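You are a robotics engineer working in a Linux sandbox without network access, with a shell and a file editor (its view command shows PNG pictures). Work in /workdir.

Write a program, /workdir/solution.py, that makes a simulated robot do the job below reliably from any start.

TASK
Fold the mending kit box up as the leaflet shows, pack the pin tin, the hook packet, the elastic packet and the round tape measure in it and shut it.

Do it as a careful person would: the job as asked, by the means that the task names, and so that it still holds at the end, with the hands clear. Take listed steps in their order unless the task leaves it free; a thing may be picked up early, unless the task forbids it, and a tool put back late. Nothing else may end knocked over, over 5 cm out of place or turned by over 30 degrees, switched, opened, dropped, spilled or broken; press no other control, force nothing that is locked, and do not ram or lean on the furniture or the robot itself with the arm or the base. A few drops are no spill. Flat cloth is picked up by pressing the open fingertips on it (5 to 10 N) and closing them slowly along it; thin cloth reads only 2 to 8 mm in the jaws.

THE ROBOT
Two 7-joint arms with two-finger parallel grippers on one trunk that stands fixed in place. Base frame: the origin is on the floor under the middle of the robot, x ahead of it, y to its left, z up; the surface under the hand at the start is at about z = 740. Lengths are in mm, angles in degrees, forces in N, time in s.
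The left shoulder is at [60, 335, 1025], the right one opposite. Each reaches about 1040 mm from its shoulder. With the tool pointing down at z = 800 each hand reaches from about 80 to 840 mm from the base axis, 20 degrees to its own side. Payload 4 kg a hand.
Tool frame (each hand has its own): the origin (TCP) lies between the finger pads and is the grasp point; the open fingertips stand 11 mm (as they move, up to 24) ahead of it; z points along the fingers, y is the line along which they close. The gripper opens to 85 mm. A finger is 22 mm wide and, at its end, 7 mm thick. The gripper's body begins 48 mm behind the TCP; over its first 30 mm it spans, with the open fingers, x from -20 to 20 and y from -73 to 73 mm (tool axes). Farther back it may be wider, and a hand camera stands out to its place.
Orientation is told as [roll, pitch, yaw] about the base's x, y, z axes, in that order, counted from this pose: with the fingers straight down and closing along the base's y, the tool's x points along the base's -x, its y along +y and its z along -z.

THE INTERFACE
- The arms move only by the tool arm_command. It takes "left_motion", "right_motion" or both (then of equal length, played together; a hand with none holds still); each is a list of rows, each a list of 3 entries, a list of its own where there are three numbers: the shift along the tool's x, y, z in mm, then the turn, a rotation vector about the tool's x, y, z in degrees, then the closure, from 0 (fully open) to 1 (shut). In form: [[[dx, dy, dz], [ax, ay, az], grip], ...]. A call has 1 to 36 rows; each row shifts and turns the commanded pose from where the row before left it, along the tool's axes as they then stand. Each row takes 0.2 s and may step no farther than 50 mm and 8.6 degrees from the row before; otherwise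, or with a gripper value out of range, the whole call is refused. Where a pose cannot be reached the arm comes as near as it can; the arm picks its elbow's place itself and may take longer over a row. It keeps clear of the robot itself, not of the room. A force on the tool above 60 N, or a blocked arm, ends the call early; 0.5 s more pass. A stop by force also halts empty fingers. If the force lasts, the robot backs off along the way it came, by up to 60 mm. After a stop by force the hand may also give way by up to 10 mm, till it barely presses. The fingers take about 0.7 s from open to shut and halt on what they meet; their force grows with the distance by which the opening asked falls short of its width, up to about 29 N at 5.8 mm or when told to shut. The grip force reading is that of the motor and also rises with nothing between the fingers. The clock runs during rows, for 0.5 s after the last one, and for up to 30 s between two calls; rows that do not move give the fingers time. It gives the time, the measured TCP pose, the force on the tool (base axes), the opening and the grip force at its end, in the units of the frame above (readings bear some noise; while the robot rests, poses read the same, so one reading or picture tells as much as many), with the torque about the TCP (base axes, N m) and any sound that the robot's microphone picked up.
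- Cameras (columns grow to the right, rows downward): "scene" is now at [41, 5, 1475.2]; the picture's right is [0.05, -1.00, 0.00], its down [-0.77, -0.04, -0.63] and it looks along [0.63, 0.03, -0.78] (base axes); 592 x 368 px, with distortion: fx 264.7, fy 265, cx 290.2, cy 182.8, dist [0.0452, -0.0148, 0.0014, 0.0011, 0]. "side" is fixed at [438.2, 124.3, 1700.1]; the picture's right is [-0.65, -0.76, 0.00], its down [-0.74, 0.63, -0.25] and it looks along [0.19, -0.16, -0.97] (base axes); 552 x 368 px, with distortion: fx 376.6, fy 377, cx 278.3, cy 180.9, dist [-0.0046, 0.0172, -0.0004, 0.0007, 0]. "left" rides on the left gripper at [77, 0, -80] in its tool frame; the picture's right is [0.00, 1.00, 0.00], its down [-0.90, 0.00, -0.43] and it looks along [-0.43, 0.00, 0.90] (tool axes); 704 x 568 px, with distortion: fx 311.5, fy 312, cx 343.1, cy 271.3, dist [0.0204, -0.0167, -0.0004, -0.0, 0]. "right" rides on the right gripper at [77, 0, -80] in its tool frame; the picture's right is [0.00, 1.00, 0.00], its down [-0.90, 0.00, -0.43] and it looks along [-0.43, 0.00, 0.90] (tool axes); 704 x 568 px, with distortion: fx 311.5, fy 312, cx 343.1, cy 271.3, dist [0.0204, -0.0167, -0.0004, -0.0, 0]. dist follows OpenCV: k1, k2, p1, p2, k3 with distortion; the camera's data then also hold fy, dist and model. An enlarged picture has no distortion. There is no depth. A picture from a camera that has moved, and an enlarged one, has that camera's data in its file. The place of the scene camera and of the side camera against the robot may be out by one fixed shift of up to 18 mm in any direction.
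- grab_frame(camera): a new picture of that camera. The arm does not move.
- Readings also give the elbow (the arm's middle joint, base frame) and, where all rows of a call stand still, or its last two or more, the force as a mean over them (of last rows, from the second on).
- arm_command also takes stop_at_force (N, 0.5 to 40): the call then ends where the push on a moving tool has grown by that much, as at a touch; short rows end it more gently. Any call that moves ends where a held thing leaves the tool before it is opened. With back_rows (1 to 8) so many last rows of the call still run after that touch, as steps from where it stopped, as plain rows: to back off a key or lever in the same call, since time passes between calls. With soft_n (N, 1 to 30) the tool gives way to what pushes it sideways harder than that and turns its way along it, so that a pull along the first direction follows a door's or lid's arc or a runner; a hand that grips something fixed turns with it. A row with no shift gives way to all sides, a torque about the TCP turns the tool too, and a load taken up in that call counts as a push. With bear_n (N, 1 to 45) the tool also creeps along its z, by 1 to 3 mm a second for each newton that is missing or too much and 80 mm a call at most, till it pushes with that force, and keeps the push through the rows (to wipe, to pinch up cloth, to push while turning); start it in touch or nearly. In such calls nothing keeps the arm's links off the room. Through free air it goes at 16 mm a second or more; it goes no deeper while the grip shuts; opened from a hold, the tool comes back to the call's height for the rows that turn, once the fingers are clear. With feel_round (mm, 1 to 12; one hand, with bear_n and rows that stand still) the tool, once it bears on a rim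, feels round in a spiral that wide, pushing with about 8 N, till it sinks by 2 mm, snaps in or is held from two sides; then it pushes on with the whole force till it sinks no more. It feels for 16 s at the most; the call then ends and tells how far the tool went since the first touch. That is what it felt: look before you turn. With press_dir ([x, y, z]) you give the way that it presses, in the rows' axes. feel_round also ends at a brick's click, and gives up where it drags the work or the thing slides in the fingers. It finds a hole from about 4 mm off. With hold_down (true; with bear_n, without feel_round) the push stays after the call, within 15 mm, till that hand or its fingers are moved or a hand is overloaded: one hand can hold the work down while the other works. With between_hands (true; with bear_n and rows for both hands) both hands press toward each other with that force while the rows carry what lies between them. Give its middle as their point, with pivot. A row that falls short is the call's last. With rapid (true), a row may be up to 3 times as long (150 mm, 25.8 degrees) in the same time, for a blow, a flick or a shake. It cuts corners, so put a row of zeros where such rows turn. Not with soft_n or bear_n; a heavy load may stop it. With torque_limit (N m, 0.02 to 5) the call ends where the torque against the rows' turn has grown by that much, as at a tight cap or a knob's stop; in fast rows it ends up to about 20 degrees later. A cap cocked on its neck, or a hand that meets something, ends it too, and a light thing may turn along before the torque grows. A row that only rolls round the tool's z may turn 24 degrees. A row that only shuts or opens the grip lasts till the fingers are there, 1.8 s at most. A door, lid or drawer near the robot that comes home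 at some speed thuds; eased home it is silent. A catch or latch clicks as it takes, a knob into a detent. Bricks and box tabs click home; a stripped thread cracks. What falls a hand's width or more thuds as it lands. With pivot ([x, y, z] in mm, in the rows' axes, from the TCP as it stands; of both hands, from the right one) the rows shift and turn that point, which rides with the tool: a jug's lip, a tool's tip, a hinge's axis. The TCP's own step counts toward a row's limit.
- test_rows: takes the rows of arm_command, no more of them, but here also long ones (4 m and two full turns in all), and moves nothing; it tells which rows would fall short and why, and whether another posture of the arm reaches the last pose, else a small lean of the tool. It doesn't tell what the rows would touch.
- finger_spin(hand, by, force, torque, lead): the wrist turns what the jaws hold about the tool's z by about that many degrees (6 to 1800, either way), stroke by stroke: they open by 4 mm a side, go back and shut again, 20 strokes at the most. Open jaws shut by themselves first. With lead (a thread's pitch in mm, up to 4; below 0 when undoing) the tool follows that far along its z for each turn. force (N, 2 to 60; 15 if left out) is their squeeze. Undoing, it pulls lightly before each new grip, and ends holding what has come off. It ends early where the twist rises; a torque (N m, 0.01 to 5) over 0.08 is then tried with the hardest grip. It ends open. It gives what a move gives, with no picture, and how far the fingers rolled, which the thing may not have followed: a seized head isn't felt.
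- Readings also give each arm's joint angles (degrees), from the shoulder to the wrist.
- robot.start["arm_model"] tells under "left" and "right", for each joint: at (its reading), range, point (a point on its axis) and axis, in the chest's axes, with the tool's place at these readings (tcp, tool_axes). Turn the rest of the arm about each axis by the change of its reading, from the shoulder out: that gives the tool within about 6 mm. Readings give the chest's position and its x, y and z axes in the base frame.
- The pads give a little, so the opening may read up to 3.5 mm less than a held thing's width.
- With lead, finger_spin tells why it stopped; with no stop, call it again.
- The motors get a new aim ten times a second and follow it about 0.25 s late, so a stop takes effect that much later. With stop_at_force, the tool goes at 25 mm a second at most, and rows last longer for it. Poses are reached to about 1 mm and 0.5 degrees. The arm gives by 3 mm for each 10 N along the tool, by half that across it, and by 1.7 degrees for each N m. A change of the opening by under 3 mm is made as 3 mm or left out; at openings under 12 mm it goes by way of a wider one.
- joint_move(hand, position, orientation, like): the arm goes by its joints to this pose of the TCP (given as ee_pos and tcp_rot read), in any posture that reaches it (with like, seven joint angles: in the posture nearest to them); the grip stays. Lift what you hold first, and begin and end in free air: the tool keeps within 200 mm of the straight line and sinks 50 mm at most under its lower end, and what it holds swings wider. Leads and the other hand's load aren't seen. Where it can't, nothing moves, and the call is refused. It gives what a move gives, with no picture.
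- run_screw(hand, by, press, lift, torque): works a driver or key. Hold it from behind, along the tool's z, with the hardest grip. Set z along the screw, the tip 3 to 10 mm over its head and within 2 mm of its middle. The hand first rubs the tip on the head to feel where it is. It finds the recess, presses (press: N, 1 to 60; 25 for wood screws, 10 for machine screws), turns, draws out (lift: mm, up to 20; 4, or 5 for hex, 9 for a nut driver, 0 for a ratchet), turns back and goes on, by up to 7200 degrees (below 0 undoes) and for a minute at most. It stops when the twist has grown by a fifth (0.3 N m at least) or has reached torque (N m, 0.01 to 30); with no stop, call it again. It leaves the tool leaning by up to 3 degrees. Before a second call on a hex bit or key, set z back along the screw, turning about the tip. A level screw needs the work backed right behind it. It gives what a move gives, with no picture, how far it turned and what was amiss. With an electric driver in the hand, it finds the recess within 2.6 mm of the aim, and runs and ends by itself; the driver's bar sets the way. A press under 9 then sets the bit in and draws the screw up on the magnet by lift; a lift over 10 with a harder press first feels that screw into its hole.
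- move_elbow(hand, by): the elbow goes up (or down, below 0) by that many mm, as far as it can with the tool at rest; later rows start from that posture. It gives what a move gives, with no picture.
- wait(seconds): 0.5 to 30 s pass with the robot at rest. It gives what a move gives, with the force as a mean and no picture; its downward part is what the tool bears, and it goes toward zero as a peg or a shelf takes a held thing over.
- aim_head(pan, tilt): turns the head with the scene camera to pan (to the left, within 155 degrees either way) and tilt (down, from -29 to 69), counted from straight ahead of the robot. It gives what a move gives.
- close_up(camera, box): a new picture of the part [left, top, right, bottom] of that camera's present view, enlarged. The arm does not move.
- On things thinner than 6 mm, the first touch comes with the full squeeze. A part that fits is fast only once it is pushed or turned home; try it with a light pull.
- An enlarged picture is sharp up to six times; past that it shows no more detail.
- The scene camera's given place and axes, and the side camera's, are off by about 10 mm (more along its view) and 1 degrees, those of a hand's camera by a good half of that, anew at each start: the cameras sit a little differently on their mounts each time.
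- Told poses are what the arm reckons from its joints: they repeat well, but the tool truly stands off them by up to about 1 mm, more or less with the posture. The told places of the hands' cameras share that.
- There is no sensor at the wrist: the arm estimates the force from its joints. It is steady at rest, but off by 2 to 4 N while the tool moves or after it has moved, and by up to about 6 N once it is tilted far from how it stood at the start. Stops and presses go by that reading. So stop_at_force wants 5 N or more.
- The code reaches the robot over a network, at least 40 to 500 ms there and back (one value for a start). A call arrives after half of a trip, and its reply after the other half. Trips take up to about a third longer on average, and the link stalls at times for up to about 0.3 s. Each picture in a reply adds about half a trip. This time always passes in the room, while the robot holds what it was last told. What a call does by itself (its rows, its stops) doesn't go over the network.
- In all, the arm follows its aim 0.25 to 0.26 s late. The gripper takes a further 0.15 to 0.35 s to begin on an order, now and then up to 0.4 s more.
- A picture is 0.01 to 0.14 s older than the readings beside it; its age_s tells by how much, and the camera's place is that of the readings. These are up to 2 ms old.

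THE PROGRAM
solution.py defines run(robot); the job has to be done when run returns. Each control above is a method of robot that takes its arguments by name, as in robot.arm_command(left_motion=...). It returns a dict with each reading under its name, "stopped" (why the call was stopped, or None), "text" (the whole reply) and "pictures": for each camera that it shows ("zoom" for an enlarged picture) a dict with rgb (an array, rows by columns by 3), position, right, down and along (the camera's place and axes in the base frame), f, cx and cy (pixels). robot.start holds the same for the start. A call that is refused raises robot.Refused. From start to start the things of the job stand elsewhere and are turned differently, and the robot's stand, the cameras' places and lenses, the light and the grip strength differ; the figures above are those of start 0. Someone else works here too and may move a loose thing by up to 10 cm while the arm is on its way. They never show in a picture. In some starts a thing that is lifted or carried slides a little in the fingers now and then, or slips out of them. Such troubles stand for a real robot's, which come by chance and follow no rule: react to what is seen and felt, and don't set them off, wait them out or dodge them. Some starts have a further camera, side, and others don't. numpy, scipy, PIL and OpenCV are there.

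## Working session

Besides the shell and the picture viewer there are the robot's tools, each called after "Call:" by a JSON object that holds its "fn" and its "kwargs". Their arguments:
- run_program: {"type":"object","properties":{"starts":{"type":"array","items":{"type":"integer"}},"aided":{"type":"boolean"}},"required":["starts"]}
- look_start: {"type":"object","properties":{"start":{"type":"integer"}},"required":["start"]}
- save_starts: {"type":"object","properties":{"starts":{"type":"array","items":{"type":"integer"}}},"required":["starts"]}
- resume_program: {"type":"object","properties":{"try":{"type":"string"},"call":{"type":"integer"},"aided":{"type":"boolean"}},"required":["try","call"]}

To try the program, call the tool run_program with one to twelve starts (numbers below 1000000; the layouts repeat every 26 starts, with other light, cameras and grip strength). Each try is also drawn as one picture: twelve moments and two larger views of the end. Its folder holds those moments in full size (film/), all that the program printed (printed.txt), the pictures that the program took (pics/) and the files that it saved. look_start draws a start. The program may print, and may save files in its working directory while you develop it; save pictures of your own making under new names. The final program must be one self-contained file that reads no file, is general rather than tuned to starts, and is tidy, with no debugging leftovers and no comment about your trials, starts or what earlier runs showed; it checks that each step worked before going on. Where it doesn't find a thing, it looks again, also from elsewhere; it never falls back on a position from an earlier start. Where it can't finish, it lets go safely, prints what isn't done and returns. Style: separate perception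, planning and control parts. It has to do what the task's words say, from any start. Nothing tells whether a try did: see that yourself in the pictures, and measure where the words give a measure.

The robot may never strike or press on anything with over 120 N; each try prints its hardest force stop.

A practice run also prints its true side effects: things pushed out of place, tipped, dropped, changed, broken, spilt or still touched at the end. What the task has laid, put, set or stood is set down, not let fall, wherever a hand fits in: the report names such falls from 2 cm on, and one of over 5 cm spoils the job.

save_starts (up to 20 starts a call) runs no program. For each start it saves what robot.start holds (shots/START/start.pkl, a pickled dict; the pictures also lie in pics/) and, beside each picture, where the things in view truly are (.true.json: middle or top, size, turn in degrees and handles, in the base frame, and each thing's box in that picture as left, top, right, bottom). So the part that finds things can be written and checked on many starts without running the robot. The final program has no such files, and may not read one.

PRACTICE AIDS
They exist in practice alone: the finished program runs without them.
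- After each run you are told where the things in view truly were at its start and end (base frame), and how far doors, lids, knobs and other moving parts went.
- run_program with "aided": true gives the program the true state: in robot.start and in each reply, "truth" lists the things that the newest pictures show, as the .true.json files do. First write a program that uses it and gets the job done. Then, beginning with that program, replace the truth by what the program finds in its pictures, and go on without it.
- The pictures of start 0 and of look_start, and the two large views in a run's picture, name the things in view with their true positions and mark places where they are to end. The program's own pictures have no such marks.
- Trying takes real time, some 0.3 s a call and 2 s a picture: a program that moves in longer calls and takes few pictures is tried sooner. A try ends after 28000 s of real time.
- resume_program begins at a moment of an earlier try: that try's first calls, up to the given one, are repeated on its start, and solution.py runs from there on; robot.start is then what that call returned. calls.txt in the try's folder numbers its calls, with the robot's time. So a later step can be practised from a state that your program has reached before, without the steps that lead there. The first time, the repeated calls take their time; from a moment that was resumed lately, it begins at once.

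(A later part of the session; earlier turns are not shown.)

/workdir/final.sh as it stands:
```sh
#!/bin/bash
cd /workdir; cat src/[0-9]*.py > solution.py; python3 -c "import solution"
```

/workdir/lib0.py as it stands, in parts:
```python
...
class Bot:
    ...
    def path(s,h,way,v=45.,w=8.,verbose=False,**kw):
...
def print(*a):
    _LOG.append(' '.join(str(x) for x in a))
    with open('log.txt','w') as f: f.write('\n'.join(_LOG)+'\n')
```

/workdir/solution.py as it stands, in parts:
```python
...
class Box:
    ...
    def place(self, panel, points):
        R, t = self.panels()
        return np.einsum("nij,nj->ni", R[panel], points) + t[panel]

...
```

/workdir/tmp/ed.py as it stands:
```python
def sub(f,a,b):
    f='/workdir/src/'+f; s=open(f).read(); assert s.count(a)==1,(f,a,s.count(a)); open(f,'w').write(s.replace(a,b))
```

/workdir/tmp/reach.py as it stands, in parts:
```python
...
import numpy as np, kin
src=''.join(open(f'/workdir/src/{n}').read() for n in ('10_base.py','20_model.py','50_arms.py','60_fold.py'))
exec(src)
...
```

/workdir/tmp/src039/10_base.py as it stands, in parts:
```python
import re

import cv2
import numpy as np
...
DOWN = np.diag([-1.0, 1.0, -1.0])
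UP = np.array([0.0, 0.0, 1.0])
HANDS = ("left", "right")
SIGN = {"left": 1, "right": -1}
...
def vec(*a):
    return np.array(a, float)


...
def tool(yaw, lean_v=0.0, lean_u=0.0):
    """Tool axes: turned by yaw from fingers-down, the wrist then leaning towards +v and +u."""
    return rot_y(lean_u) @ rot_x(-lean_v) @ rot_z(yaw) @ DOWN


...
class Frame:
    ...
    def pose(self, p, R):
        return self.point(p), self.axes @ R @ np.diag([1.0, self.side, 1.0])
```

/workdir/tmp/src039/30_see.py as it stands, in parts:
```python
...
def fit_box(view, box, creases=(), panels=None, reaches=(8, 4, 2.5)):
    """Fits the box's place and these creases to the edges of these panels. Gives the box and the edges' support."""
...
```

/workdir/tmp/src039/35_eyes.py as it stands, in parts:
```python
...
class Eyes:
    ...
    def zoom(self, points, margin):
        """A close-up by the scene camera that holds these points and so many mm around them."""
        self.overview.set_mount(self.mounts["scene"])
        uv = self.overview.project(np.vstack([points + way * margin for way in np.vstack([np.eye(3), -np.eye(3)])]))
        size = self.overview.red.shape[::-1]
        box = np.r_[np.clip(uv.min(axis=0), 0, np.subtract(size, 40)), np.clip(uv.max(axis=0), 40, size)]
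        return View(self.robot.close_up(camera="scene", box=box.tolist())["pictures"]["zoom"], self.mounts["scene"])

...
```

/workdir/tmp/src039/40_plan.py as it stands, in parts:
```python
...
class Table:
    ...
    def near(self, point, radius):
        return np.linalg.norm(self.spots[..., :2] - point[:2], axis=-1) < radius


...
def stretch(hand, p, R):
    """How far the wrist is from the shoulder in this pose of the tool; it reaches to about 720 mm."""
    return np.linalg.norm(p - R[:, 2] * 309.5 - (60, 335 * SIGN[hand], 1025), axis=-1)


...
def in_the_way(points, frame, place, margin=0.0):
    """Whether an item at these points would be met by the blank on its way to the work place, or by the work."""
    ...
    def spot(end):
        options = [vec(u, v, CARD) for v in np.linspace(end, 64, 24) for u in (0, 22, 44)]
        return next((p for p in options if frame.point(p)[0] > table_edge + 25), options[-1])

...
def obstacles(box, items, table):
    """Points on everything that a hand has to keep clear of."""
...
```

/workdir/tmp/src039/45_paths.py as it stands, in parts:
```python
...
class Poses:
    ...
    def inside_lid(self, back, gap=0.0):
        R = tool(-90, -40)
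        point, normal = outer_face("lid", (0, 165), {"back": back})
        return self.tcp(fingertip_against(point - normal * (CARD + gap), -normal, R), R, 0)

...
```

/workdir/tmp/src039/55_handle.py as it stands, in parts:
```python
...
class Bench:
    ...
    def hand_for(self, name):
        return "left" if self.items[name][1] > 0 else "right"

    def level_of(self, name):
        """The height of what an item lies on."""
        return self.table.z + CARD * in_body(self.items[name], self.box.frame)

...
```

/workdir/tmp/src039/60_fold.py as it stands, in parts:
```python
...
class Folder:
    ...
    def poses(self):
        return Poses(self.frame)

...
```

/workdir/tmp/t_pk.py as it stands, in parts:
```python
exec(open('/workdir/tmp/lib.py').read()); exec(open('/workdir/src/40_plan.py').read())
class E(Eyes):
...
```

```bash
cd /workdir && cat src/60_fold.py src/90_main.py; cat exp_fb.py
```

```text
# ---------------------------------------------------------------- control: folding and shutting
class Folder:
    """Works the creases: one hand holds the box while the other folds, and a look follows each fold.

    Card springs back to a good half of the angle it was bent to, so each crease is bent well past its place.
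    """

    def __init__(self, bench):
        self.bench, self.arms = bench, bench.arms
        self.holder, self.push = None, 0

    @property
    def frame(self):
        return self.bench.box.frame

    @property
    def poses(self):
        return Poses(self.frame)

    def angle(self, crease):
        return self.bench.box.angles.get(crease, 0)

    def step_aside(self, hand):
        arms, pose = self.arms, self.poses.aside(hand)
        arms.move({hand: [arms.shifted(hand, UP * max(0, pose[0][2] - 70 - arms.pos[hand][2])), pose]}, free=True)

    def repeat(self, hands, action, expected, least, complaint):
        """Does a fold until a look shows the creases in `least` at those angles or more."""
        for _ in range(3):
            try:
                if self.holder:
                    self.arms.press(self.holder, self.push)
                action()
            except Trouble:
                self.arms.back_off(*hands)
            for hand in hands:
                self.step_aside(hand)
            self.bench.locate(expected, list(least))
            if all(self.angle(crease) >= angle for crease, angle in least.items()):
                return
        raise Trouble(complaint)

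    def hold(self, hand, spot, R, newtons):
        """Presses the box to the table at this spot. A fingertip that slips off pushes the box aside, and so shows its error."""
        arms, aim = self.arms, spot
        for _ in range(4):
            poses = self.poses
            arms.move({hand: [poses.at((*aim[:2], 90), R)]}, free=True)
            arms.move({hand: [poses.at(aim + UP * 9, R)]}, step=20, free=True)
            arms.move({hand: [poses.at(aim - UP * 7, R)]}, step=8)
            if self.frame.local(arms.fingertip(hand))[2] > spot[2] - 3.5:
                arms.press(hand, newtons)
                self.bench.locate()
                if np.linalg.norm(arms.fingertip(hand) - self.frame.point(spot)) < 8:
                    self.holder, self.push = hand, newtons
                    return
            self.release(hand)
            aim = aim + np.clip(poses.frame.local(self.frame.origin), -2, 2)
        raise Trouble("the box cannot be held down")

    def release(self, hand):
        self.holder = None
        self.arms.let_up(hand)
        self.step_aside(hand)
        self.bench.locate()

    def pry(self, hand, pose, out, length, angle):
        """Lifts a flap that lies flat by the friction of a pad on its edge; it stays a little open."""
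        arms, out, radius = self.arms, self.frame.axes @ vec(*out, 0), length - 10
        arms.press(self.holder, self.push, out * 6)
        for _ in range(3):
            arms.move({hand: [pose(length + 8, 8, 3)]}, free=True)
            z = -2.0 - 1.5 * out[0]
            arms.move({hand: [pose(length + 5, z, 3), pose(radius, z, 3)]}, step=5)
            arms.move({hand: [pose(*(vec(*on_flap(radius, a)) + (0, z + 1)), 3) for a in np.arange(0, angle + 1, 4)]})
            lifted = arms.force(hand) @ out > 4.5
            arms.move({hand: [pose(*on_flap(length + 10, angle), 3), pose(length + 12, 12, 3)]}, step=8, free=True)
            if lifted:
                return

    def fold_flap(self, hand, crease, middle, length, R, angle, dwell):
        """Gets a pad under a flap of a panel that lies on the table, and bends the flap over to this angle."""
        arms, out, radius = self.arms, PANELS[crease][2], length - 9
        pose = self.poses.pad(middle, out, R)
        arms.move({hand: [pose(length + 8, 80, 3)]}, free=True)
        if self.angle(crease) < 14:
            self.pry(hand, pose, out, length, 40)
        else:
            arms.move({hand: [pose(length + 12, 12, 3)]}, step=20, free=True)
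        arc = [pose(*on_flap(radius, a), np.interp(a, [10, 40, 110], [14, 22, 8]), np.interp(a, [40, 120], [OPEN, 30]))
               for a in np.r_[10:angle:10, angle]]
        arms.move({hand: [pose(length + 4, 1.5, 10), pose(radius, 1.5, 14)] + arc}, step=8)
        arms.make_good(hand, 38)
        arms.wait(dwell)
        clear = 0.58 * angle - 10
        back = [pose(*on_flap(radius, a), 8, 30) for a in np.r_[angle - 15:clear:-15]]
        arms.move({hand: back + [pose(max(12, on_flap(length + 6, clear)[0]), length + 25, 8, 30)]}, step=15, free=True)

    def fold_ear(self, hand, ear):
        """Grips an ear from above and rolls it inwards about its crease."""
        arms, poses = self.arms, self.poses
        start, angle = max(self.angle(ear), -35), 153 if ear[0] == "front ear" else 150
        arms.move({hand: [poses.astride_ear(ear, start, 44, 55)]}, free=True)
        arms.move({hand: [poses.astride_ear(ear, start, 44)]}, step=15)
        arms.move({hand: [poses.astride_ear(ear, start, 0)]})
        arms.move({hand: [poses.astride_ear(ear, a, 0) for a in np.r_[start + 9:angle:7, angle]]})
        arms.wait(5)
        arms.move({hand: [poses.astride_ear(ear, a, 0) for a in np.r_[angle:88:-7, 88]]})
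        arms.move({hand: [poses.astride_ear(ear, 88, 24)]})
        arms.move({hand: [poses.astride_ear(ear, 88, 24, 55)]}, step=20, free=True)

    def fold_ears(self, hand, kind):
        for s in (FAR, NEAR):
            self.repeat([hand], lambda: self.fold_ear(hand, (kind, s)), {("side", s): 90}, {(kind, s): 78},
                        f"a {kind} does not stay in")

    def raise_front(self, hand):
        arms, pose = self.arms, self.poses.pad((0, -129), FORWARD[:2], ACROSS_FRONT)
        arms.move({hand: [self.poses.at((0, -150, 120), ACROSS_FRONT, OPEN), pose(57, 80, 3)]}, free=True)
        self.pry(hand, pose, FORWARD[:2], 49, 48)
        way = [pose(55, 2.5, 25), pose(38, 2.5, 25)]
        for front in range(5, 86, 10):
            point, _ = outer_face("inner", (0, -162), {"front": front, "rim": 5, "inner": 8})
            way.append(pose(-129 - point[1], point[2], np.interp(front, [5, 45], [25, 40])))
        arms.move({hand: way}, step=10)
        arms.move({hand: [pose(30, 75, 45), pose(95, 60, 45)]}, step=15, free=True)

    def curl_inner(self, hand):
        """Stands the front wall up and bends the inner wall over the ears."""
        arms, poses = self.arms, self.poses
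        first = poses.behind_inner(25, 6, 60, 6)
        arms.move({hand: [poses.moved(first, FORWARD * 50)]}, step=25, free=True)
        arms.move({hand: [first]}, step=15, free=True)
        rise = [poses.behind_inner(front, 6, np.interp(front, [25, 60], [60, 45])) for front in np.linspace(25, 90, 9)]
        curl = [poses.behind_inner(90, a, np.interp(a, [20, 60], [45, 15])) for a in range(12, 73, 6)]
        arms.move({hand: rise + curl}, step=10)
        arms.wait(5)
        arms.move({hand: curl[:5:-1] + [poses.behind_inner(60, 35, 40, 25)]}, step=15, free=True)
        arms.move({hand: [poses.pad((0, -76.5), FORWARD[:2], ACROSS_FRONT)(100, 70, 45)]}, step=15, free=True)

    def lock_front(self, hand):
        """Stands the front wall up with one finger while the other draws the inner wall down to the slots."""
        arms, pose = self.arms, self.poses.pad((0, -76.5), FORWARD[:2], ACROSS_FRONT)
        arms.move({hand: [pose(100, 70, 45)]}, free=True)
        arms.move({hand: [pose(85, 18, 45), pose(*on_flap(37, 25), 45)]}, step=15, free=True)
        arms.move({hand: [pose(*on_flap(37, a), 45) for a in np.r_[30:91:7.5]] + [pose(-2, 38, 45)]})
        arms.move({hand: [pose(-2, 38, 45, 50)]}, step=2)
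        arms.move({hand: [pose(-1, 38, 20, 44), pose(0, 33, 0, 38), pose(0.5, 5, 0, 38)]}, step=5, swing=4)
        for width in (30, 24, 18, 12):
            arms.move({hand: [pose(0.5, 4, 0, width)]}, still=3)
        arms.move({hand: [(*pose(1.5, 4, 0, 10)[:2], 0)]}, still=3)
        arms.move({hand: [arms.shifted(hand, 0, 30)]})
        arms.move({hand: [arms.shifted(hand, UP * 70)]}, free=True)
        self.press_rim(hand, 16)

    def press_rim(self, hand, depth):
        """Pushes the tabs of the inner wall into their slots."""
        arms, poses = self.arms, self.poses
        arms.move({hand: [poses.at((0, -71, 80), ACROSS_FRONT)]}, free=True, still=3)
        arms.move({hand: [poses.at((0, -71, 58), ACROSS_FRONT)]}, step=10)
        arms.move({hand: [poses.at((0, -71, 52 - depth), ACROSS_FRONT)]}, step=4, still=2)
        arms.move({hand: [poses.at((0, -71, 80), ACROSS_FRONT)]}, step=10, free=True)

    def raise_back(self):
        """Tips the box by its front wall, so that the other hand gets under the lid and can stand the back wall up."""
        arms, poses, lid_hand, front_hand = self.arms, self.poses, self.frame.lid_hand, self.frame.front_hand
        flat = tool(90, 60)
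        arms.move({lid_hand: [poses.at((0, 345, 130), flat)], front_hand: [poses.astride_front(75, 34)]}, free=True)
        arms.move({front_hand: [poses.astride_front(18, 34)]}, step=15)
        arms.move({front_hand: [poses.astride_front(18, 0)]})
        if not 5 < arms.opening(front_hand) < 15:
            raise Trouble("the front wall is not in the grip")
        arms.move({front_hand: [poses.astride_front(18, 0, a) for a in (4, 8, 12, 15)]})
        arms.move({lid_hand: [poses.at((0, 335, 12), flat), poses.at((0, 250, 12), flat)]}, step=20, free=True)
        arms.move({front_hand: [poses.astride_front(18, 0, a) for a in (12, 8, 4, 0)]})
        arms.move({lid_hand: [poses.under_lid(a) for a in range(10, 91, 5)]}, step=15)
        arms.wait(3)
        away = [poses.at((0, 345, 70), flat), poses.at((0, 380, 200), flat)]
        arms.move({lid_hand: [poses.under_lid(a) for a in range(85, 24, -10)] + away}, step=20, free=True)
        arms.move({front_hand: [arms.shifted(front_hand, 0, 34)]})
        arms.move({front_hand: [arms.shifted(front_hand, UP * 70)]}, step=20, free=True)

    def lay_lid_back(self, hand):
        """Presses the lid flat on the table again, which tilts the body up behind the hand."""
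        arms = self.arms
        for _ in range(3):
            poses, back = self.poses, self.angle("back")
            arms.move({hand: [poses.inside_lid(back + 12, 90)]}, free=True)
            arms.move({hand: [poses.inside_lid(back + 12, 5)] + [poses.inside_lid(a) for a in np.linspace(back + 8, 0, 9)]}, step=12)
            arms.press(hand, 40)
            self.holder, self.push = hand, 40
            self.bench.locate({"floor": back - 4, "back": back - 4, "lid": 0})
            if np.linalg.norm(arms.fingertip(hand) - self.frame.point((0, 165, CARD))) < 15:
                return
            self.set_level(hand)
        raise Trouble("the lid cannot be held down")

    def set_level(self, hand):
        """Lets the lid rise and brings the body back down on the table."""
        arms, self.holder = self.arms, None
        arms.let_up(hand)
        arms.move({hand: [self.poses.inside_lid(a) for a in range(6, 55, 6)] + [self.poses.inside_lid(54, 100)]}, step=12, free=True)
        for _ in range(3):
            poses = self.poses
            arms.move({hand: [poses.on_rim(48, 10)]}, free=True)
            arms.move({hand: [poses.on_rim(a) for a in range(48, -1, -6)]}, step=12)
            arms.move({hand: [poses.on_rim(0, 15), poses.on_rim(0, 90)]}, step=25, free=True)
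            self.step_aside(hand)
            self.bench.locate({"floor": 0, "lid": 2})
            if self.angle("floor") < 5:
                return
        raise Trouble("the box does not stand level")

    def tuck_lid(self):
        """One hand swings the lid down, while the other first steadies the box and then guides the flap inside."""
        arms, poses, lid_hand, front_hand = self.arms, self.poses, self.frame.lid_hand, self.frame.front_hand
        arms.move({front_hand: [poses.before_front(30, 100)]}, free=True)
        arms.move({front_hand: [poses.before_front(30), poses.before_front(0.5)]}, step=20, free=True)
        first = poses.behind_lid(30, 0, 115, 60, 5)
        arms.move({lid_hand: [poses.moved(first, (0, 70, 150))]}, free=True)
        arms.move({lid_hand: [poses.moved(first, (0, 70, 0)), first]}, step=25, free=True)
        swing = [poses.behind_lid(a, (a - 35) * 0.2, 115, np.interp(a, [35, 90], [60, 45])) for a in range(35, 91, 5)]
        swing += [poses.behind_lid(90, a, 115, np.interp(a, [11, 45], [45, 38])) for a in range(15, 46, 5)]
        arms.move({lid_hand: swing}, step=15)
        arms.move({lid_hand: [poses.behind_lid(90, 50, 95, 37), poses.astride_hinge(56, 14), poses.astride_hinge(64, 10),
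                              poses.astride_hinge(64)]}, step=6)
        ready = poses.before_flap(64, 45, 30, 12)
        arms.move({front_hand: [poses.before_front(50), poses.moved(ready, FORWARD * 45), ready]}, step=15, free=True)
        arms.move({front_hand: [poses.before_flap(64, a, 30, min(0, (80 - a) / 5)) for a in range(45, 106, 5)]}, step=4)
        lids = range(66, 79, 2)
        arms.move({lid_hand: [poses.astride_hinge(a) for a in lids],
                   front_hand: [poses.before_flap(a, 106, np.interp(a, [64, 78], [30, 16]), -5) for a in lids]})
        arms.move({lid_hand: [poses.astride_hinge(a) for a in range(80, 87, 2)]}, still=1)
        arms.move({front_hand: [poses.moved(arms.shifted(front_hand, 0), (0, -30, 8))]}, step=6)
        arms.move({lid_hand: [poses.astride_hinge(a) for a in range(88, 95, 2)]})
        arms.move({lid_hand: [arms.shifted(lid_hand, UP * 3, OPEN)]})
        here = arms.shifted(lid_hand, 0)
        arms.move({lid_hand: [poses.moved(here, (0, 8, 20)), poses.moved(here, (0, 100, 150))]}, step=15, free=True)

    def press_lid(self, hand):
        """Presses the tucked lid flush; the flap holds it there."""
        arms, poses, R = self.arms, self.poses, tool(-180, -20)
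        arms.move({hand: [poses.at((0, -110, 130), R), poses.at((0, -50, 95), R)]}, free=True)
        arms.move({hand: [poses.at((0, -50, 70), R), poses.at((0, -50, 51), R)]}, step=5)
        arms.make_good(hand, 14)
        arms.wait(4)
        arms.move({hand: [poses.at((0, -50, 80), R)]}, step=10, free=True)

    # The leaflet's steps.
    def sides(self):
        hand = self.frame.front_hand
        self.hold(self.frame.lid_hand, vec(0, 60, CARD), tool(90, 40), 40)
        for s in (NEAR, FAR):
            self.repeat([hand], lambda: self.fold_flap(hand, ("side", s), (86.5 * s, 12), 48.5, tool(-90, -40), 160, 4),
                        {("front ear", s): -43, ("back ear", s): -43}, {("side", s): 88}, "a side does not stay up")

    def front_ears(self):
        self.fold_ears(self.frame.front_hand, "front ear")

    def front_wall(self):
        hand = self.frame.front_hand
        self.release(self.holder)
        self.hold(self.frame.lid_hand, vec(0, 30, CARD), tool(90, 40), 40)
        self.repeat([hand], lambda: self.raise_front(hand), {"inner": 9}, {"front": 24}, "the front wall does not come up")

    def inner_wall(self):
        hand, clicks = self.frame.front_hand, self.arms.clicks
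        self.repeat([hand], lambda: self.curl_inner(hand), {"rim": 57, "inner": 17}, {"front": 35, "rim": 35},
                    "the inner wall does not bend over")
        self.repeat([hand], lambda: self.lock_front(hand), {"front": 89, "rim": 93, "inner": 86}, {"front": 82},
                    "the inner wall does not stay in its slots")
        for depth in (20, 24):
            if self.arms.clicks < clicks + 2:
                self.press_rim(hand, depth)
                self.step_aside(hand)
        self.release(self.holder)

    def back_ears(self):
        self.hold(self.frame.front_hand, vec(0, -73.5, 52), tool(-90, -40), 30)
        self.fold_ears(self.frame.lid_hand, "back ear")
        self.release(self.holder)

    def back_wall(self):
        self.repeat(HANDS, self.raise_back, {"lid": 3}, {"back": 28}, "the back wall does not come up")

    def wings_and_flap(self):
        hand = self.frame.lid_hand
        self.lay_lid_back(self.frame.front_hand)
        for s in (NEAR, FAR):
            self.repeat([hand], lambda: self.fold_flap(hand, ("wing", s), (82 * s, 213), 41, tool(90, 35), 158, 4),
                        {}, {("wing", s): 86}, "a wing does not stay up")
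        self.repeat([hand], lambda: self.fold_flap(hand, "flap", (0, 268.6), 40, tool(180), 97, 2),
                    {}, {"flap": 40}, "the lid's flap does not stay up")
        self.set_level(self.frame.front_hand)

    def shut(self):
        hand = self.frame.front_hand
        self.repeat(HANDS, self.tuck_lid, {"back": 88, "lid": 90, "flap": 85}, {"back": 76, "lid": 74},
                    "the lid's flap does not go in")
        self.repeat([hand], lambda: self.press_lid(hand), {}, {"lid": 85}, "the lid does not stay shut")
        self.arms.park()

# ---------------------------------------------------------------- the job
def run(robot):
    arms = Arms(robot)
    bench = Bench(arms, Eyes(robot))
    folder = Folder(bench)
    steps = [("laying the blank ready", bench.prepare),
             ("folding up the sides", folder.sides),
             ("folding in the front ears", folder.front_ears),
             ("raising the front wall", folder.front_wall),
             ("locking the inner wall", folder.inner_wall),
             ("folding in the back ears", folder.back_ears),
             ("raising the back wall", folder.back_wall),
             ("folding the lid's wings and flap", folder.wings_and_flap),
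             *((f"packing the {name}", lambda name=name: bench.pack(name)) for name in ITEMS),
             ("checking the contents", bench.check_contents),
             ("shutting the lid", folder.shut)]
    for number, (_, step) in enumerate(steps):
        try:
            step()
        except (Trouble, robot.Refused) as trouble:
            print(f"Stopped: {trouble}. Not done: " + "; ".join(what for what, _ in steps[number:]) + ".")
            arms.withdraw()
            return
    print("The box is folded, packed and shut.")
_run = run
def run(robot):
    dev_hooks(); _run(_Spy(robot))

_run2 = run
def run(robot):
    if np.linalg.norm(np.subtract(robot.start['left_ee_pos'], [492.0, 229.8, 1040.5])) < 2:
        old = Eyes.find_box; calls = [0]
        def find_box(self, before, expected=(), unknown=(), hand=None):
            calls[0] += 1
            r = old(self, before, expected, unknown, hand)
            if calls[0] == 1: return r
            if hand: log('   HANDVIEW', hand, r and nice(r)); return r
            log('   SCENEVIEW', r and nice(r)); return None
        Eyes.find_box = find_box
    _run2(robot)
```

```bash
cd /workdir && ./final.sh && wc solution.py && (python3 -m pyflakes solution.py 2>&1 || true) && awk 'length>130{print FILENAME": "FNR": "length}' solution.py; grep -n -i -E "truth|debug|print\(|open\(|pickle|start [0-9]|run 0" solution.py
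python3 - <<'E'
import ast,re
src=open('/workdir/solution.py').read()
t=ast.parse(src)
names=[]
for n in ast.walk(t):
    if isinstance(n,(ast.FunctionDef,ast.ClassDef)): names.append(n.name)
for n in t.body:
    if isinstance(n,ast.Assign):
        for x in ast.walk(n.targets[0]):
            if isinstance(x,ast.Name): names.append(x.id)
for n in sorted(set(names)):
    c=len(re.findall(r'\b'+n+r'\b',src))
    if c<2: print('unused',n)
E
```

```text
 1644 10084 81411 solution.py
python3.13: No module named pyflakes
solution.py: 748: 131
solution.py: 1195: 132
solution.py: 1210: 132
solution.py: 1220: 131
solution.py: 1264: 132
solution.py: 1295: 135
solution.py: 1507: 133
solution.py: 1520: 133
1641:            print(f"Stopped: {trouble}. Not done: " + "; ".join(what for what, _ in steps[number:]) + ".")
1644:    print("The box is folded, packed and shut.")
unused run
```

```bash
cd /workdir && awk 'length>124{print FNR": "$0}' solution.py; cat tmp/ed.py
```

```text
427:     return fit_box(view, box, [c for c, angle in box.angles.items() if c in unknown or angle and c in ("floor", "back", "lid")])
613:         halves = [self.zoom(vec((table.edge, -40 * s, table.z), (950, 660 * s, table.z), (table.edge, 660 * s, table.z)), 10)
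615:         fits = {name: min((find_item(view, name, table.z, where) for view in halves), key=lambda fit: fit[1]) for name in names}
712:         points += [(x, s * (width / 2 + out), z) for x in (-11, 0, 11) for out in (0, 7) for z in np.arange(tip, tip - 41, -8)]
748:     turns = [(a, width) for a in range(0, 360, 15)] if is_round else [(pose[2] + 90 * k, (width, length)[k % 2]) for k in range(4)]
762: SLOTS = {"pin tin": (-33, 36, 90), "hook packet": (-37, -25, 180), "elastic packet": (37, -25, 180), "tape measure": (32, 36, 90)}
878:         return self.touching("lid", (0, 240), {"back": back, "lid": back * 0.12}, tool(90, np.interp(back, [25, 90], [60, 40])))
1166:             arms.move({hand: [arms.shifted(hand, UP * 60 + vec(0, 50 * SIGN[hand], 0))] for hand in HANDS}, step=20, free=True)
1177:                 arms.move({hand: [looking_at(vec(620, y, table.z), tool(90 * SIGN[hand], 15 * SIGN[hand], -10), 380)]}, free=True)
1195:         return best_grasp(self.hand_for(name), name, self.items[name], self.level_of(name), obstacles(self.box, others, self.table))
1210:             pose, misfit = find_item(self.eyes.grab(hand), name, self.level_of(name), table.near(self.items[name], 170) * table.top)
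1220:         arms.move({hand: [(grasp.p + UP * 45, grasp.R, grasp.wide), (grasp.p + UP * 22, grasp.R, grasp.wide)]}, step=20, free=True)
1264:             return in_the_way(point, self.box.frame, place) or stretch(self.hand_for(name), point + UP * (place.z + 90), DOWN) > 700
1295:                     self.set_aside(name, grasp, in_the_way(self.table.spots, frame, frame, 14) | self.table.near(self.items[name], 60))
1362:         """Presses the box to the table at this spot. A fingertip that slips off pushes the box aside, and so shows its error."""
1507:             arms.move({hand: [poses.inside_lid(back + 12, 5)] + [poses.inside_lid(a) for a in np.linspace(back + 8, 0, 9)]}, step=12)
1520:         arms.move({hand: [self.poses.inside_lid(a) for a in range(6, 55, 6)] + [self.poses.inside_lid(54, 100)]}, step=12, free=True)
def sub(f,a,b):
    f='/workdir/src/'+f; s=open(f).read(); assert s.count(a)==1,(f,a,s.count(a)); open(f,'w').write(s.replace(a,b))
```

```bash
cd /workdir && cp solution.py tmp/sol_before_wrap.py && python3 - <<'E'
import sys; sys.path.insert(0,'tmp')
from ed import sub
sub('10_base.py','import re\n\nimport cv2','''"""Folds the mending kit box as its leaflet shows, packs the four items in it and shuts it.

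The parts, in order: geometry, a model of the card blank, perception, planning, control, and the job itself.
Lengths are in mm, angles in degrees and forces in N.
"""
import re

import cv2''')
sub('30_see.py','''    return fit_box(view, box, [c for c, angle in box.angles.items() if c in unknown or angle and c in ("floor", "back", "lid")])''',
'''    return fit_box(view, box, [c for c, angle in box.angles.items()
                               if c in unknown or angle and c in ("floor", "back", "lid")])''')
sub('35_eyes.py','''        halves = [self.zoom(vec((table.edge, -40 * s, table.z), (950, 660 * s, table.z), (table.edge, 660 * s, table.z)), 10)
                  for s in (1, -1)]''','''        halves = [self.zoom(vec((table.edge, -40 * s, table.z), (950, 660 * s, table.z),
                                (table.edge, 660 * s, table.z)), 10) for s in (1, -1)]''')
sub('35_eyes.py','''key=lambda fit: fit[1]) for name in names}''','''key=lambda fit: fit[1])
                for name in names}''')
sub('40_plan.py','''for out in (0, 7) for z in np.arange(tip, tip - 41, -8)]''','''for out in (0, 7)
                   for z in np.arange(tip, tip - 41, -8)]''')
sub('40_plan.py','''if is_round else [(pose[2] + 90 * k, (width, length)[k % 2]) for k in range(4)]''','''if is_round else [
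        (pose[2] + 90 * k, (width, length)[k % 2]) for k in range(4)]''')
sub('40_plan.py','''"hook packet": (-37, -25, 180), "elastic''','''"hook packet": (-37, -25, 180),
         "elastic''')
sub('45_paths.py','''{"back": back, "lid": back * 0.12}, tool(90,''','''{"back": back, "lid": back * 0.12},
                             tool(90,''')
sub('55_handle.py','''vec(0, 50 * SIGN[hand], 0))] for hand in HANDS}, step=20, free=True)''','''vec(0, 50 * SIGN[hand], 0))] for hand in HANDS},
                      step=20, free=True)''')
sub('55_handle.py','''15 * SIGN[hand], -10), 380)]}, free=True)''','''15 * SIGN[hand], -10), 380)]},
                          free=True)''')
sub('55_handle.py','''self.level_of(name), obstacles(self.box, others, self.table))''','''self.level_of(name),
                          obstacles(self.box, others, self.table))''')
sub('55_handle.py','''self.level_of(name), table.near(self.items[name], 170) * table.top)''','''self.level_of(name),
                                     table.near(self.items[name], 170) * table.top)''')
sub('55_handle.py','''(grasp.p + UP * 22, grasp.R, grasp.wide)]}, step=20, free=True)''','''(grasp.p + UP * 22, grasp.R, grasp.wide)]},
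                  step=20, free=True)''')
sub('55_handle.py','''            return in_the_way(point, self.box.frame, place) or stretch(self.hand_for(name), point + UP * (place.z + 90), DOWN) > 700''',
'''            return (in_the_way(point, self.box.frame, place)
                    or stretch(self.hand_for(name), point + UP * (place.z + 90), DOWN) > 700)''')
sub('55_handle.py','''frame, frame, 14) | self.table.near(self.items[name], 60))''','''frame, frame, 14)
                                   | self.table.near(self.items[name], 60))''')
sub('60_fold.py','''"""Presses the box to the table at this spot. A fingertip that slips off pushes the box aside, and so shows its error."""''',
'''"""Presses the box to the table at this spot.

        A fingertip that slips off pushes the box aside, and so shows which way the aim was out.
        """''')
sub('60_fold.py','''[poses.inside_lid(back + 12, 5)] + [poses.inside_lid(a) for a in''','''[poses.inside_lid(back + 12, 5)]
                       + [poses.inside_lid(a) for a in''')
sub('60_fold.py','''[self.poses.inside_lid(54, 100)]}, step=12, free=True)''','''[self.poses.inside_lid(54, 100)]},
                  step=12, free=True)''')
E
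./final.sh && python3 - <<'E'
import ast
def strip(f):
    t=ast.parse(open(f).read())
    for n in ast.walk(t):
        if isinstance(n,(ast.FunctionDef,ast.ClassDef,ast.Module)) and ast.get_docstring(n) is not None: n.body=n.body[1:]
    return ast.dump(t)
print(strip('/workdir/solution.py')==strip('/workdir/tmp/sol_before_wrap.py'))
E
awk 'length>124{print FNR": "$0}' solution.py; cp -r src tmp/src042; cp solution.py tmp/sol042.py
```

```text
True
```

Call:
{"fn": "run_program", "kwargs": {"starts": [20,21,22,23,24,25,1003,2005,3011,4012,5000,6004], "aided": false}}

```text
start 20: the program ran to its end; ended at 973 s after 453 calls; force stops 0; side effects: none; picture: runs/042_start20/film.png
truly, at the start (base frame, mm): mending kit box middle [581.0, -39.0, 741.0], turned -2.0 degrees; pin tin middle [687.0, -269.0, 749.0], turned 1.0 degrees; mending kit box inside top [581.0, -37.0, 743.0], turned -2.0 degrees; hook packet middle [656.0, -388.0, 749.0], turned -149.0 degrees; elastic packet middle [611.0, 368.0, 749.0], turned -173.0 degrees; round tape measure middle [546.0, 451.0, 749.0], turned -41.0 degrees; mending kit box left lid wing middle [486.0, 165.0, 741.0], turned to 0.0 degrees (shut 90.0, open 0.0); mending kit box lid flap middle [590.0, 250.0, 741.0], turned to 0.0 degrees (shut 90.0, open 0.0); mending kit box lid middle [587.0, 158.0, 741.0], turned to 0.0 degrees (shut 90.0, open 0.0); mending kit box inner wall middle [576.0, -195.0, 741.0], turned to 0.0 degrees (shut 90.0, open 0.0); mending kit box left front ear middle [466.0, -138.0, 741.0], turned to -0.0 degrees (shut 90.0, open 0.0); mending kit box wall top middle [577.0, -168.0, 741.0], turned to -0.0 degrees (shut 90.0, open 0.0); mending kit box front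 wall middle [577.0, -140.0, 741.0], turned to -0.0 degrees (shut 90.0, open 0.0); mending kit box left back ear middle [473.0, 65.0, 741.0], turned to 0.0 degrees (shut 90.0, open 0.0); mending kit box back wall middle [584.0, 63.0, 741.0], turned to -0.0 degrees (shut 90.0, open 0.0); mending kit box right lid wing middle [687.0, 158.0, 741.0], turned to 0.0 degrees (shut 90.0, open 0.0)
truly, at the end (base frame, mm): mending kit box middle [552.0, -42.0, 741.0], turned 1.0 degrees; pin tin middle [515.0, -4.0, 752.0], turned 25.0 degrees; mending kit box inside top [552.0, -41.0, 743.0], turned 1.0 degrees; hook packet middle [514.0, -68.0, 752.0], turned -179.0 degrees; elastic packet middle [586.0, -68.0, 752.0], turned -180.0 degrees; round tape measure middle [583.0, -4.0, 752.0], turned -120.0 degrees; mending kit box left front ear middle [496.0, -117.0, 766.0], turned to 89.6 degrees (shut 90.0, open 0.0); mending kit box wall top middle [553.0, -116.0, 790.0], turned to 93.1 degrees (shut 90.0, open 0.0)
truly, parts that move: mending kit box left lid wing turns from 90 (shut) to 0 (open) degrees: 0 at the start, 0 to 157.6 on the way, 91.5 at the end; mending kit box lid flap turns from 90 (shut) to 0 (open) degrees: 0 at the start, 0 to 108.8 on the way, 84.6 at the end; mending kit box lid turns from 90 (shut) to 0 (open) degrees: 0 at the start, -2.6 to 95 on the way, 95 at the end; mending kit box inner wall turns from 90 (shut) to 0 (open) degrees: 0 at the start, 0 to 99.4 on the way, 86 at the end; mending kit box left front ear turns from 90 (shut) to 0 (open) degrees: -0 at the start, -76.9 to 154.4 on the way, 89.6 at the end; mending kit box wall top turns from 90 (shut) to 0 (open) degrees: -0 at the start, -0.6 to 98.4 on the way, 93.1 at the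 end; mending kit box front wall turns from 90 (shut) to 0 (open) degrees: -0 at the start, -0 to 90.5 on the way, 89.4 at the end; mending kit box left back ear turns from 90 (shut) to 0 (open) degrees: 0 at the start, -76.9 to 150.9 on the way, 89.4 at the end
The box is folded, packed and shut.

start 21: the program ran to its end; ended at 957 s after 396 calls; force stops 0; side effects: none; picture: runs/042_start21/film.png
truly, at the start (base frame, mm): mending kit box middle [487.0, -22.0, 741.0], turned -11.0 degrees; pin tin middle [521.0, -355.0, 749.0], turned -170.0 degrees; mending kit box inside top [488.0, -20.0, 743.0], turned -11.0 degrees; hook packet middle [772.0, -278.0, 749.0], turned 100.0 degrees; elastic packet middle [467.0, 393.0, 749.0], turned -171.0 degrees; round tape measure middle [725.0, 382.0, 749.0], turned 117.0 degrees; mending kit box lid middle [525.0, 172.0, 741.0], turned to 0.0 degrees (shut 90.0, open 0.0); mending kit box lid flap middle [543.0, 261.0, 741.0], turned to 0.0 degrees (shut 90.0, open 0.0); mending kit box left lid wing middle [427.0, 194.0, 741.0], turned to 0.0 degrees (shut 90.0, open 0.0); mending kit box back wall middle [507.0, 77.0, 741.0], turned to -0.0 degrees (shut 90.0, open 0.0); mending kit box right lid wing middle [625.0, 155.0, 741.0], turned to 0.0 degrees (shut 90.0, open 0.0); mending kit box left back ear middle [398.0, 98.0, 741.0], turned to 0.0 degrees (shut 90.0, open 0.0); mending kit box right back ear middle [616.0, 56.0, 741.0], turned to 0.0 degrees (shut 90.0, open 0.0); mending kit box inner wall middle [457.0, -176.0, 741.0], turned to 0.0 degrees (shut 90.0, open 0.0); mending kit box wall top middle [463.0, -149.0, 741.0], turned to -0.0 degrees (shut 90.0, open 0.0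); mending kit box front wall middle [468.0, -121.0, 741.0], turned to -0.0 degrees (shut 90.0, open 0.0)
truly, at the end (base frame, mm): mending kit box middle [501.0, -48.0, 741.0], turned -1.0 degrees; pin tin middle [467.0, -9.0, 752.0], turned -155.0 degrees; mending kit box inside top [501.0, -46.0, 743.0], turned -1.0 degrees; hook packet middle [462.0, -71.0, 752.0], turned -1.0 degrees; elastic packet middle [536.0, -73.0, 752.0], turned 179.0 degrees; round tape measure middle [533.0, -11.0, 752.0], turned 100.0 degrees; mending kit box wall top middle [499.0, -121.0, 790.0], turned to 92.1 degrees (shut 90.0, open 0.0); mending kit box left front ear middle [442.0, -120.0, 766.0], turned to 89.6 degrees (shut 90.0, open 0.0); mending kit box front wall middle [499.0, -125.0, 766.0], turned to 89.4 degrees (shut 90.0, open 0.0); mending kit box inner wall middle [500.0, -117.0, 766.0], turned to 87.1 degrees (shut 90.0, open 0.0); mending kit box lid flap middle [500.0, -113.0, 764.0], turned to 84.6 degrees (shut 90.0, open 0.0)
truly, parts that move: mending kit box lid turns from 90 (shut) to 0 (open) degrees: 0 at the start, -0.5 to 95 on the way, 95 at the end; mending kit box lid flap turns from 90 (shut) to 0 (open) degrees: 0 at the start, 0 to 104.8 on the way, 84.6 at the end; mending kit box left lid wing turns from 90 (shut) to 0 (open) degrees: 0 at the start, 0 to 158.5 on the way, 92.4 at the end; mending kit box back wall turns from 90 (shut) to 0 (open) degrees: -0 at the start, -0.8 to 90.5 on the way, 87.6 at the end; mending kit box right lid wing turns from 90 (shut) to 0 (open) degrees: 0 at the start, 0 to 157.4 on the way, 91.9 at the end; mending kit box left back ear turns from 90 (shut) to 0 (open) degrees: 0 at the start, -76.1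 to 150.6 on the way, 89.4 at the end; mending kit box right back ear turns from 90 (shut) to 0 (open) degrees: 0 at the start, -78.1 to 150.2 on the way, 89.4 at the end; mending kit box inner wall turns from 90 (shut) to 0 (open) degrees: 0 at the start, 0 to 109.6 on the way, 87.1 at the end
The box is folded, packed and shut.

start 22: the program ran to its end; ended at 837 s after 403 calls; force stops 0; side effects: none; picture: runs/042_start22/film.png
truly, at the start (base frame, mm): mending kit box middle [585.0, -51.0, 741.0], turned 9.0 degrees; pin tin middle [513.0, -361.0, 749.0], turned -44.0 degrees; mending kit box inside top [585.0, -49.0, 743.0], turned 9.0 degrees; hook packet middle [516.0, -284.0, 749.0], turned -11.0 degrees; elastic packet middle [586.0, 371.0, 749.0], turned 153.0 degrees; round tape measure middle [587.0, 460.0, 749.0], turned -18.0 degrees; mending kit box lid flap middle [541.0, 234.0, 741.0], turned to 0.0 degrees (shut 90.0, open 0.0); mending kit box left lid wing middle [455.0, 131.0, 741.0], turned to 0.0 degrees (shut 90.0, open 0.0); mending kit box lid middle [555.0, 144.0, 741.0], turned to 0.0 degrees (shut 90.0, open 0.0); mending kit box right lid wing middle [654.0, 162.0, 741.0], turned to 0.0 degrees (shut 90.0, open 0.0); mending kit box left front ear middle [491.0, -169.0, 741.0], turned to -0.0 degrees (shut 90.0, open 0.0); mending kit box back wall middle [570.0, 49.0, 741.0], turned to -0.0 degrees (shut 90.0, open 0.0); mending kit box left back ear middle [460.0, 31.0, 741.0], turned to 0.0 degrees (shut 90.0, open 0.0); mending kit box inner wall middle [609.0, -206.0, 741.0], turned to 0.0 degrees (shut 90.0, open 0.0); mending kit box wall top middle [605.0, -179.0, 741.0], turned to -0.0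 degrees (shut 90.0, open 0.0); mending kit box front wall middle [601.0, -151.0, 741.0], turned to -0.0 degrees (shut 90.0, open 0.0)
truly, at the end (base frame, mm): mending kit box middle [546.0, -59.0, 741.0], turned 1.0 degrees; pin tin middle [510.0, -21.0, 752.0], turned -28.0 degrees; mending kit box inside top [546.0, -57.0, 743.0], turned 1.0 degrees; hook packet middle [507.0, -85.0, 752.0], turned 1.0 degrees; round tape measure middle [576.0, -22.0, 752.0], turned -32.0 degrees; mending kit box left front ear middle [489.0, -133.0, 766.0], turned to 89.6 degrees (shut 90.0, open 0.0); mending kit box wall top middle [546.0, -132.0, 790.0], turned to 92.8 degrees (shut 90.0, open 0.0); mending kit box front wall middle [546.0, -136.0, 766.0], turned to 89.4 degrees (shut 90.0, open 0.0); mending kit box inner wall middle [546.0, -129.0, 766.0], turned to 86.4 degrees (shut 90.0, open 0.0); mending kit box lid flap middle [546.0, -124.0, 764.0], turned to 84.6 degrees (shut 90.0, open 0.0)
truly, parts that move: mending kit box lid flap turns from 90 (shut) to 0 (open) degrees: 0 at the start, 0 to 101.9 on the way, 84.6 at the end; mending kit box left lid wing turns from 90 (shut) to 0 (open) degrees: 0 at the start, 0 to 157.5 on the way, 91.4 at the end; mending kit box lid turns from 90 (shut) to 0 (open) degrees: 0 at the start, -0.5 to 95 on the way, 95 at the end; mending kit box right lid wing turns from 90 (shut) to 0 (open) degrees: 0 at the start, 0 to 160.2 on the way, 92.8 at the end; mending kit box left front ear turns from 90 (shut) to 0 (open) degrees: -0 at the start, -77.6 to 153.7 on the way, 89.6 at the end; mending kit box back wall turns from 90 (shut) to 0 (open) degrees: -0 at the start, -0.6 to 90.5 on the way, 87.6 at the end; mending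 kit box left back ear turns from 90 (shut) to 0 (open) degrees: 0 at the start, -77.5 to 150.7 on the way, 89.4 at the end; mending kit box inner wall turns from 90 (shut) to 0 (open) degrees: 0 at the start, 0 to 108.5 on the way, 86.4 at the end
The box is folded, packed and shut.

start 23: the program ran to its end; ended at 847 s after 409 calls; force stops 0; side effects: none; picture: runs/042_start23/film.png
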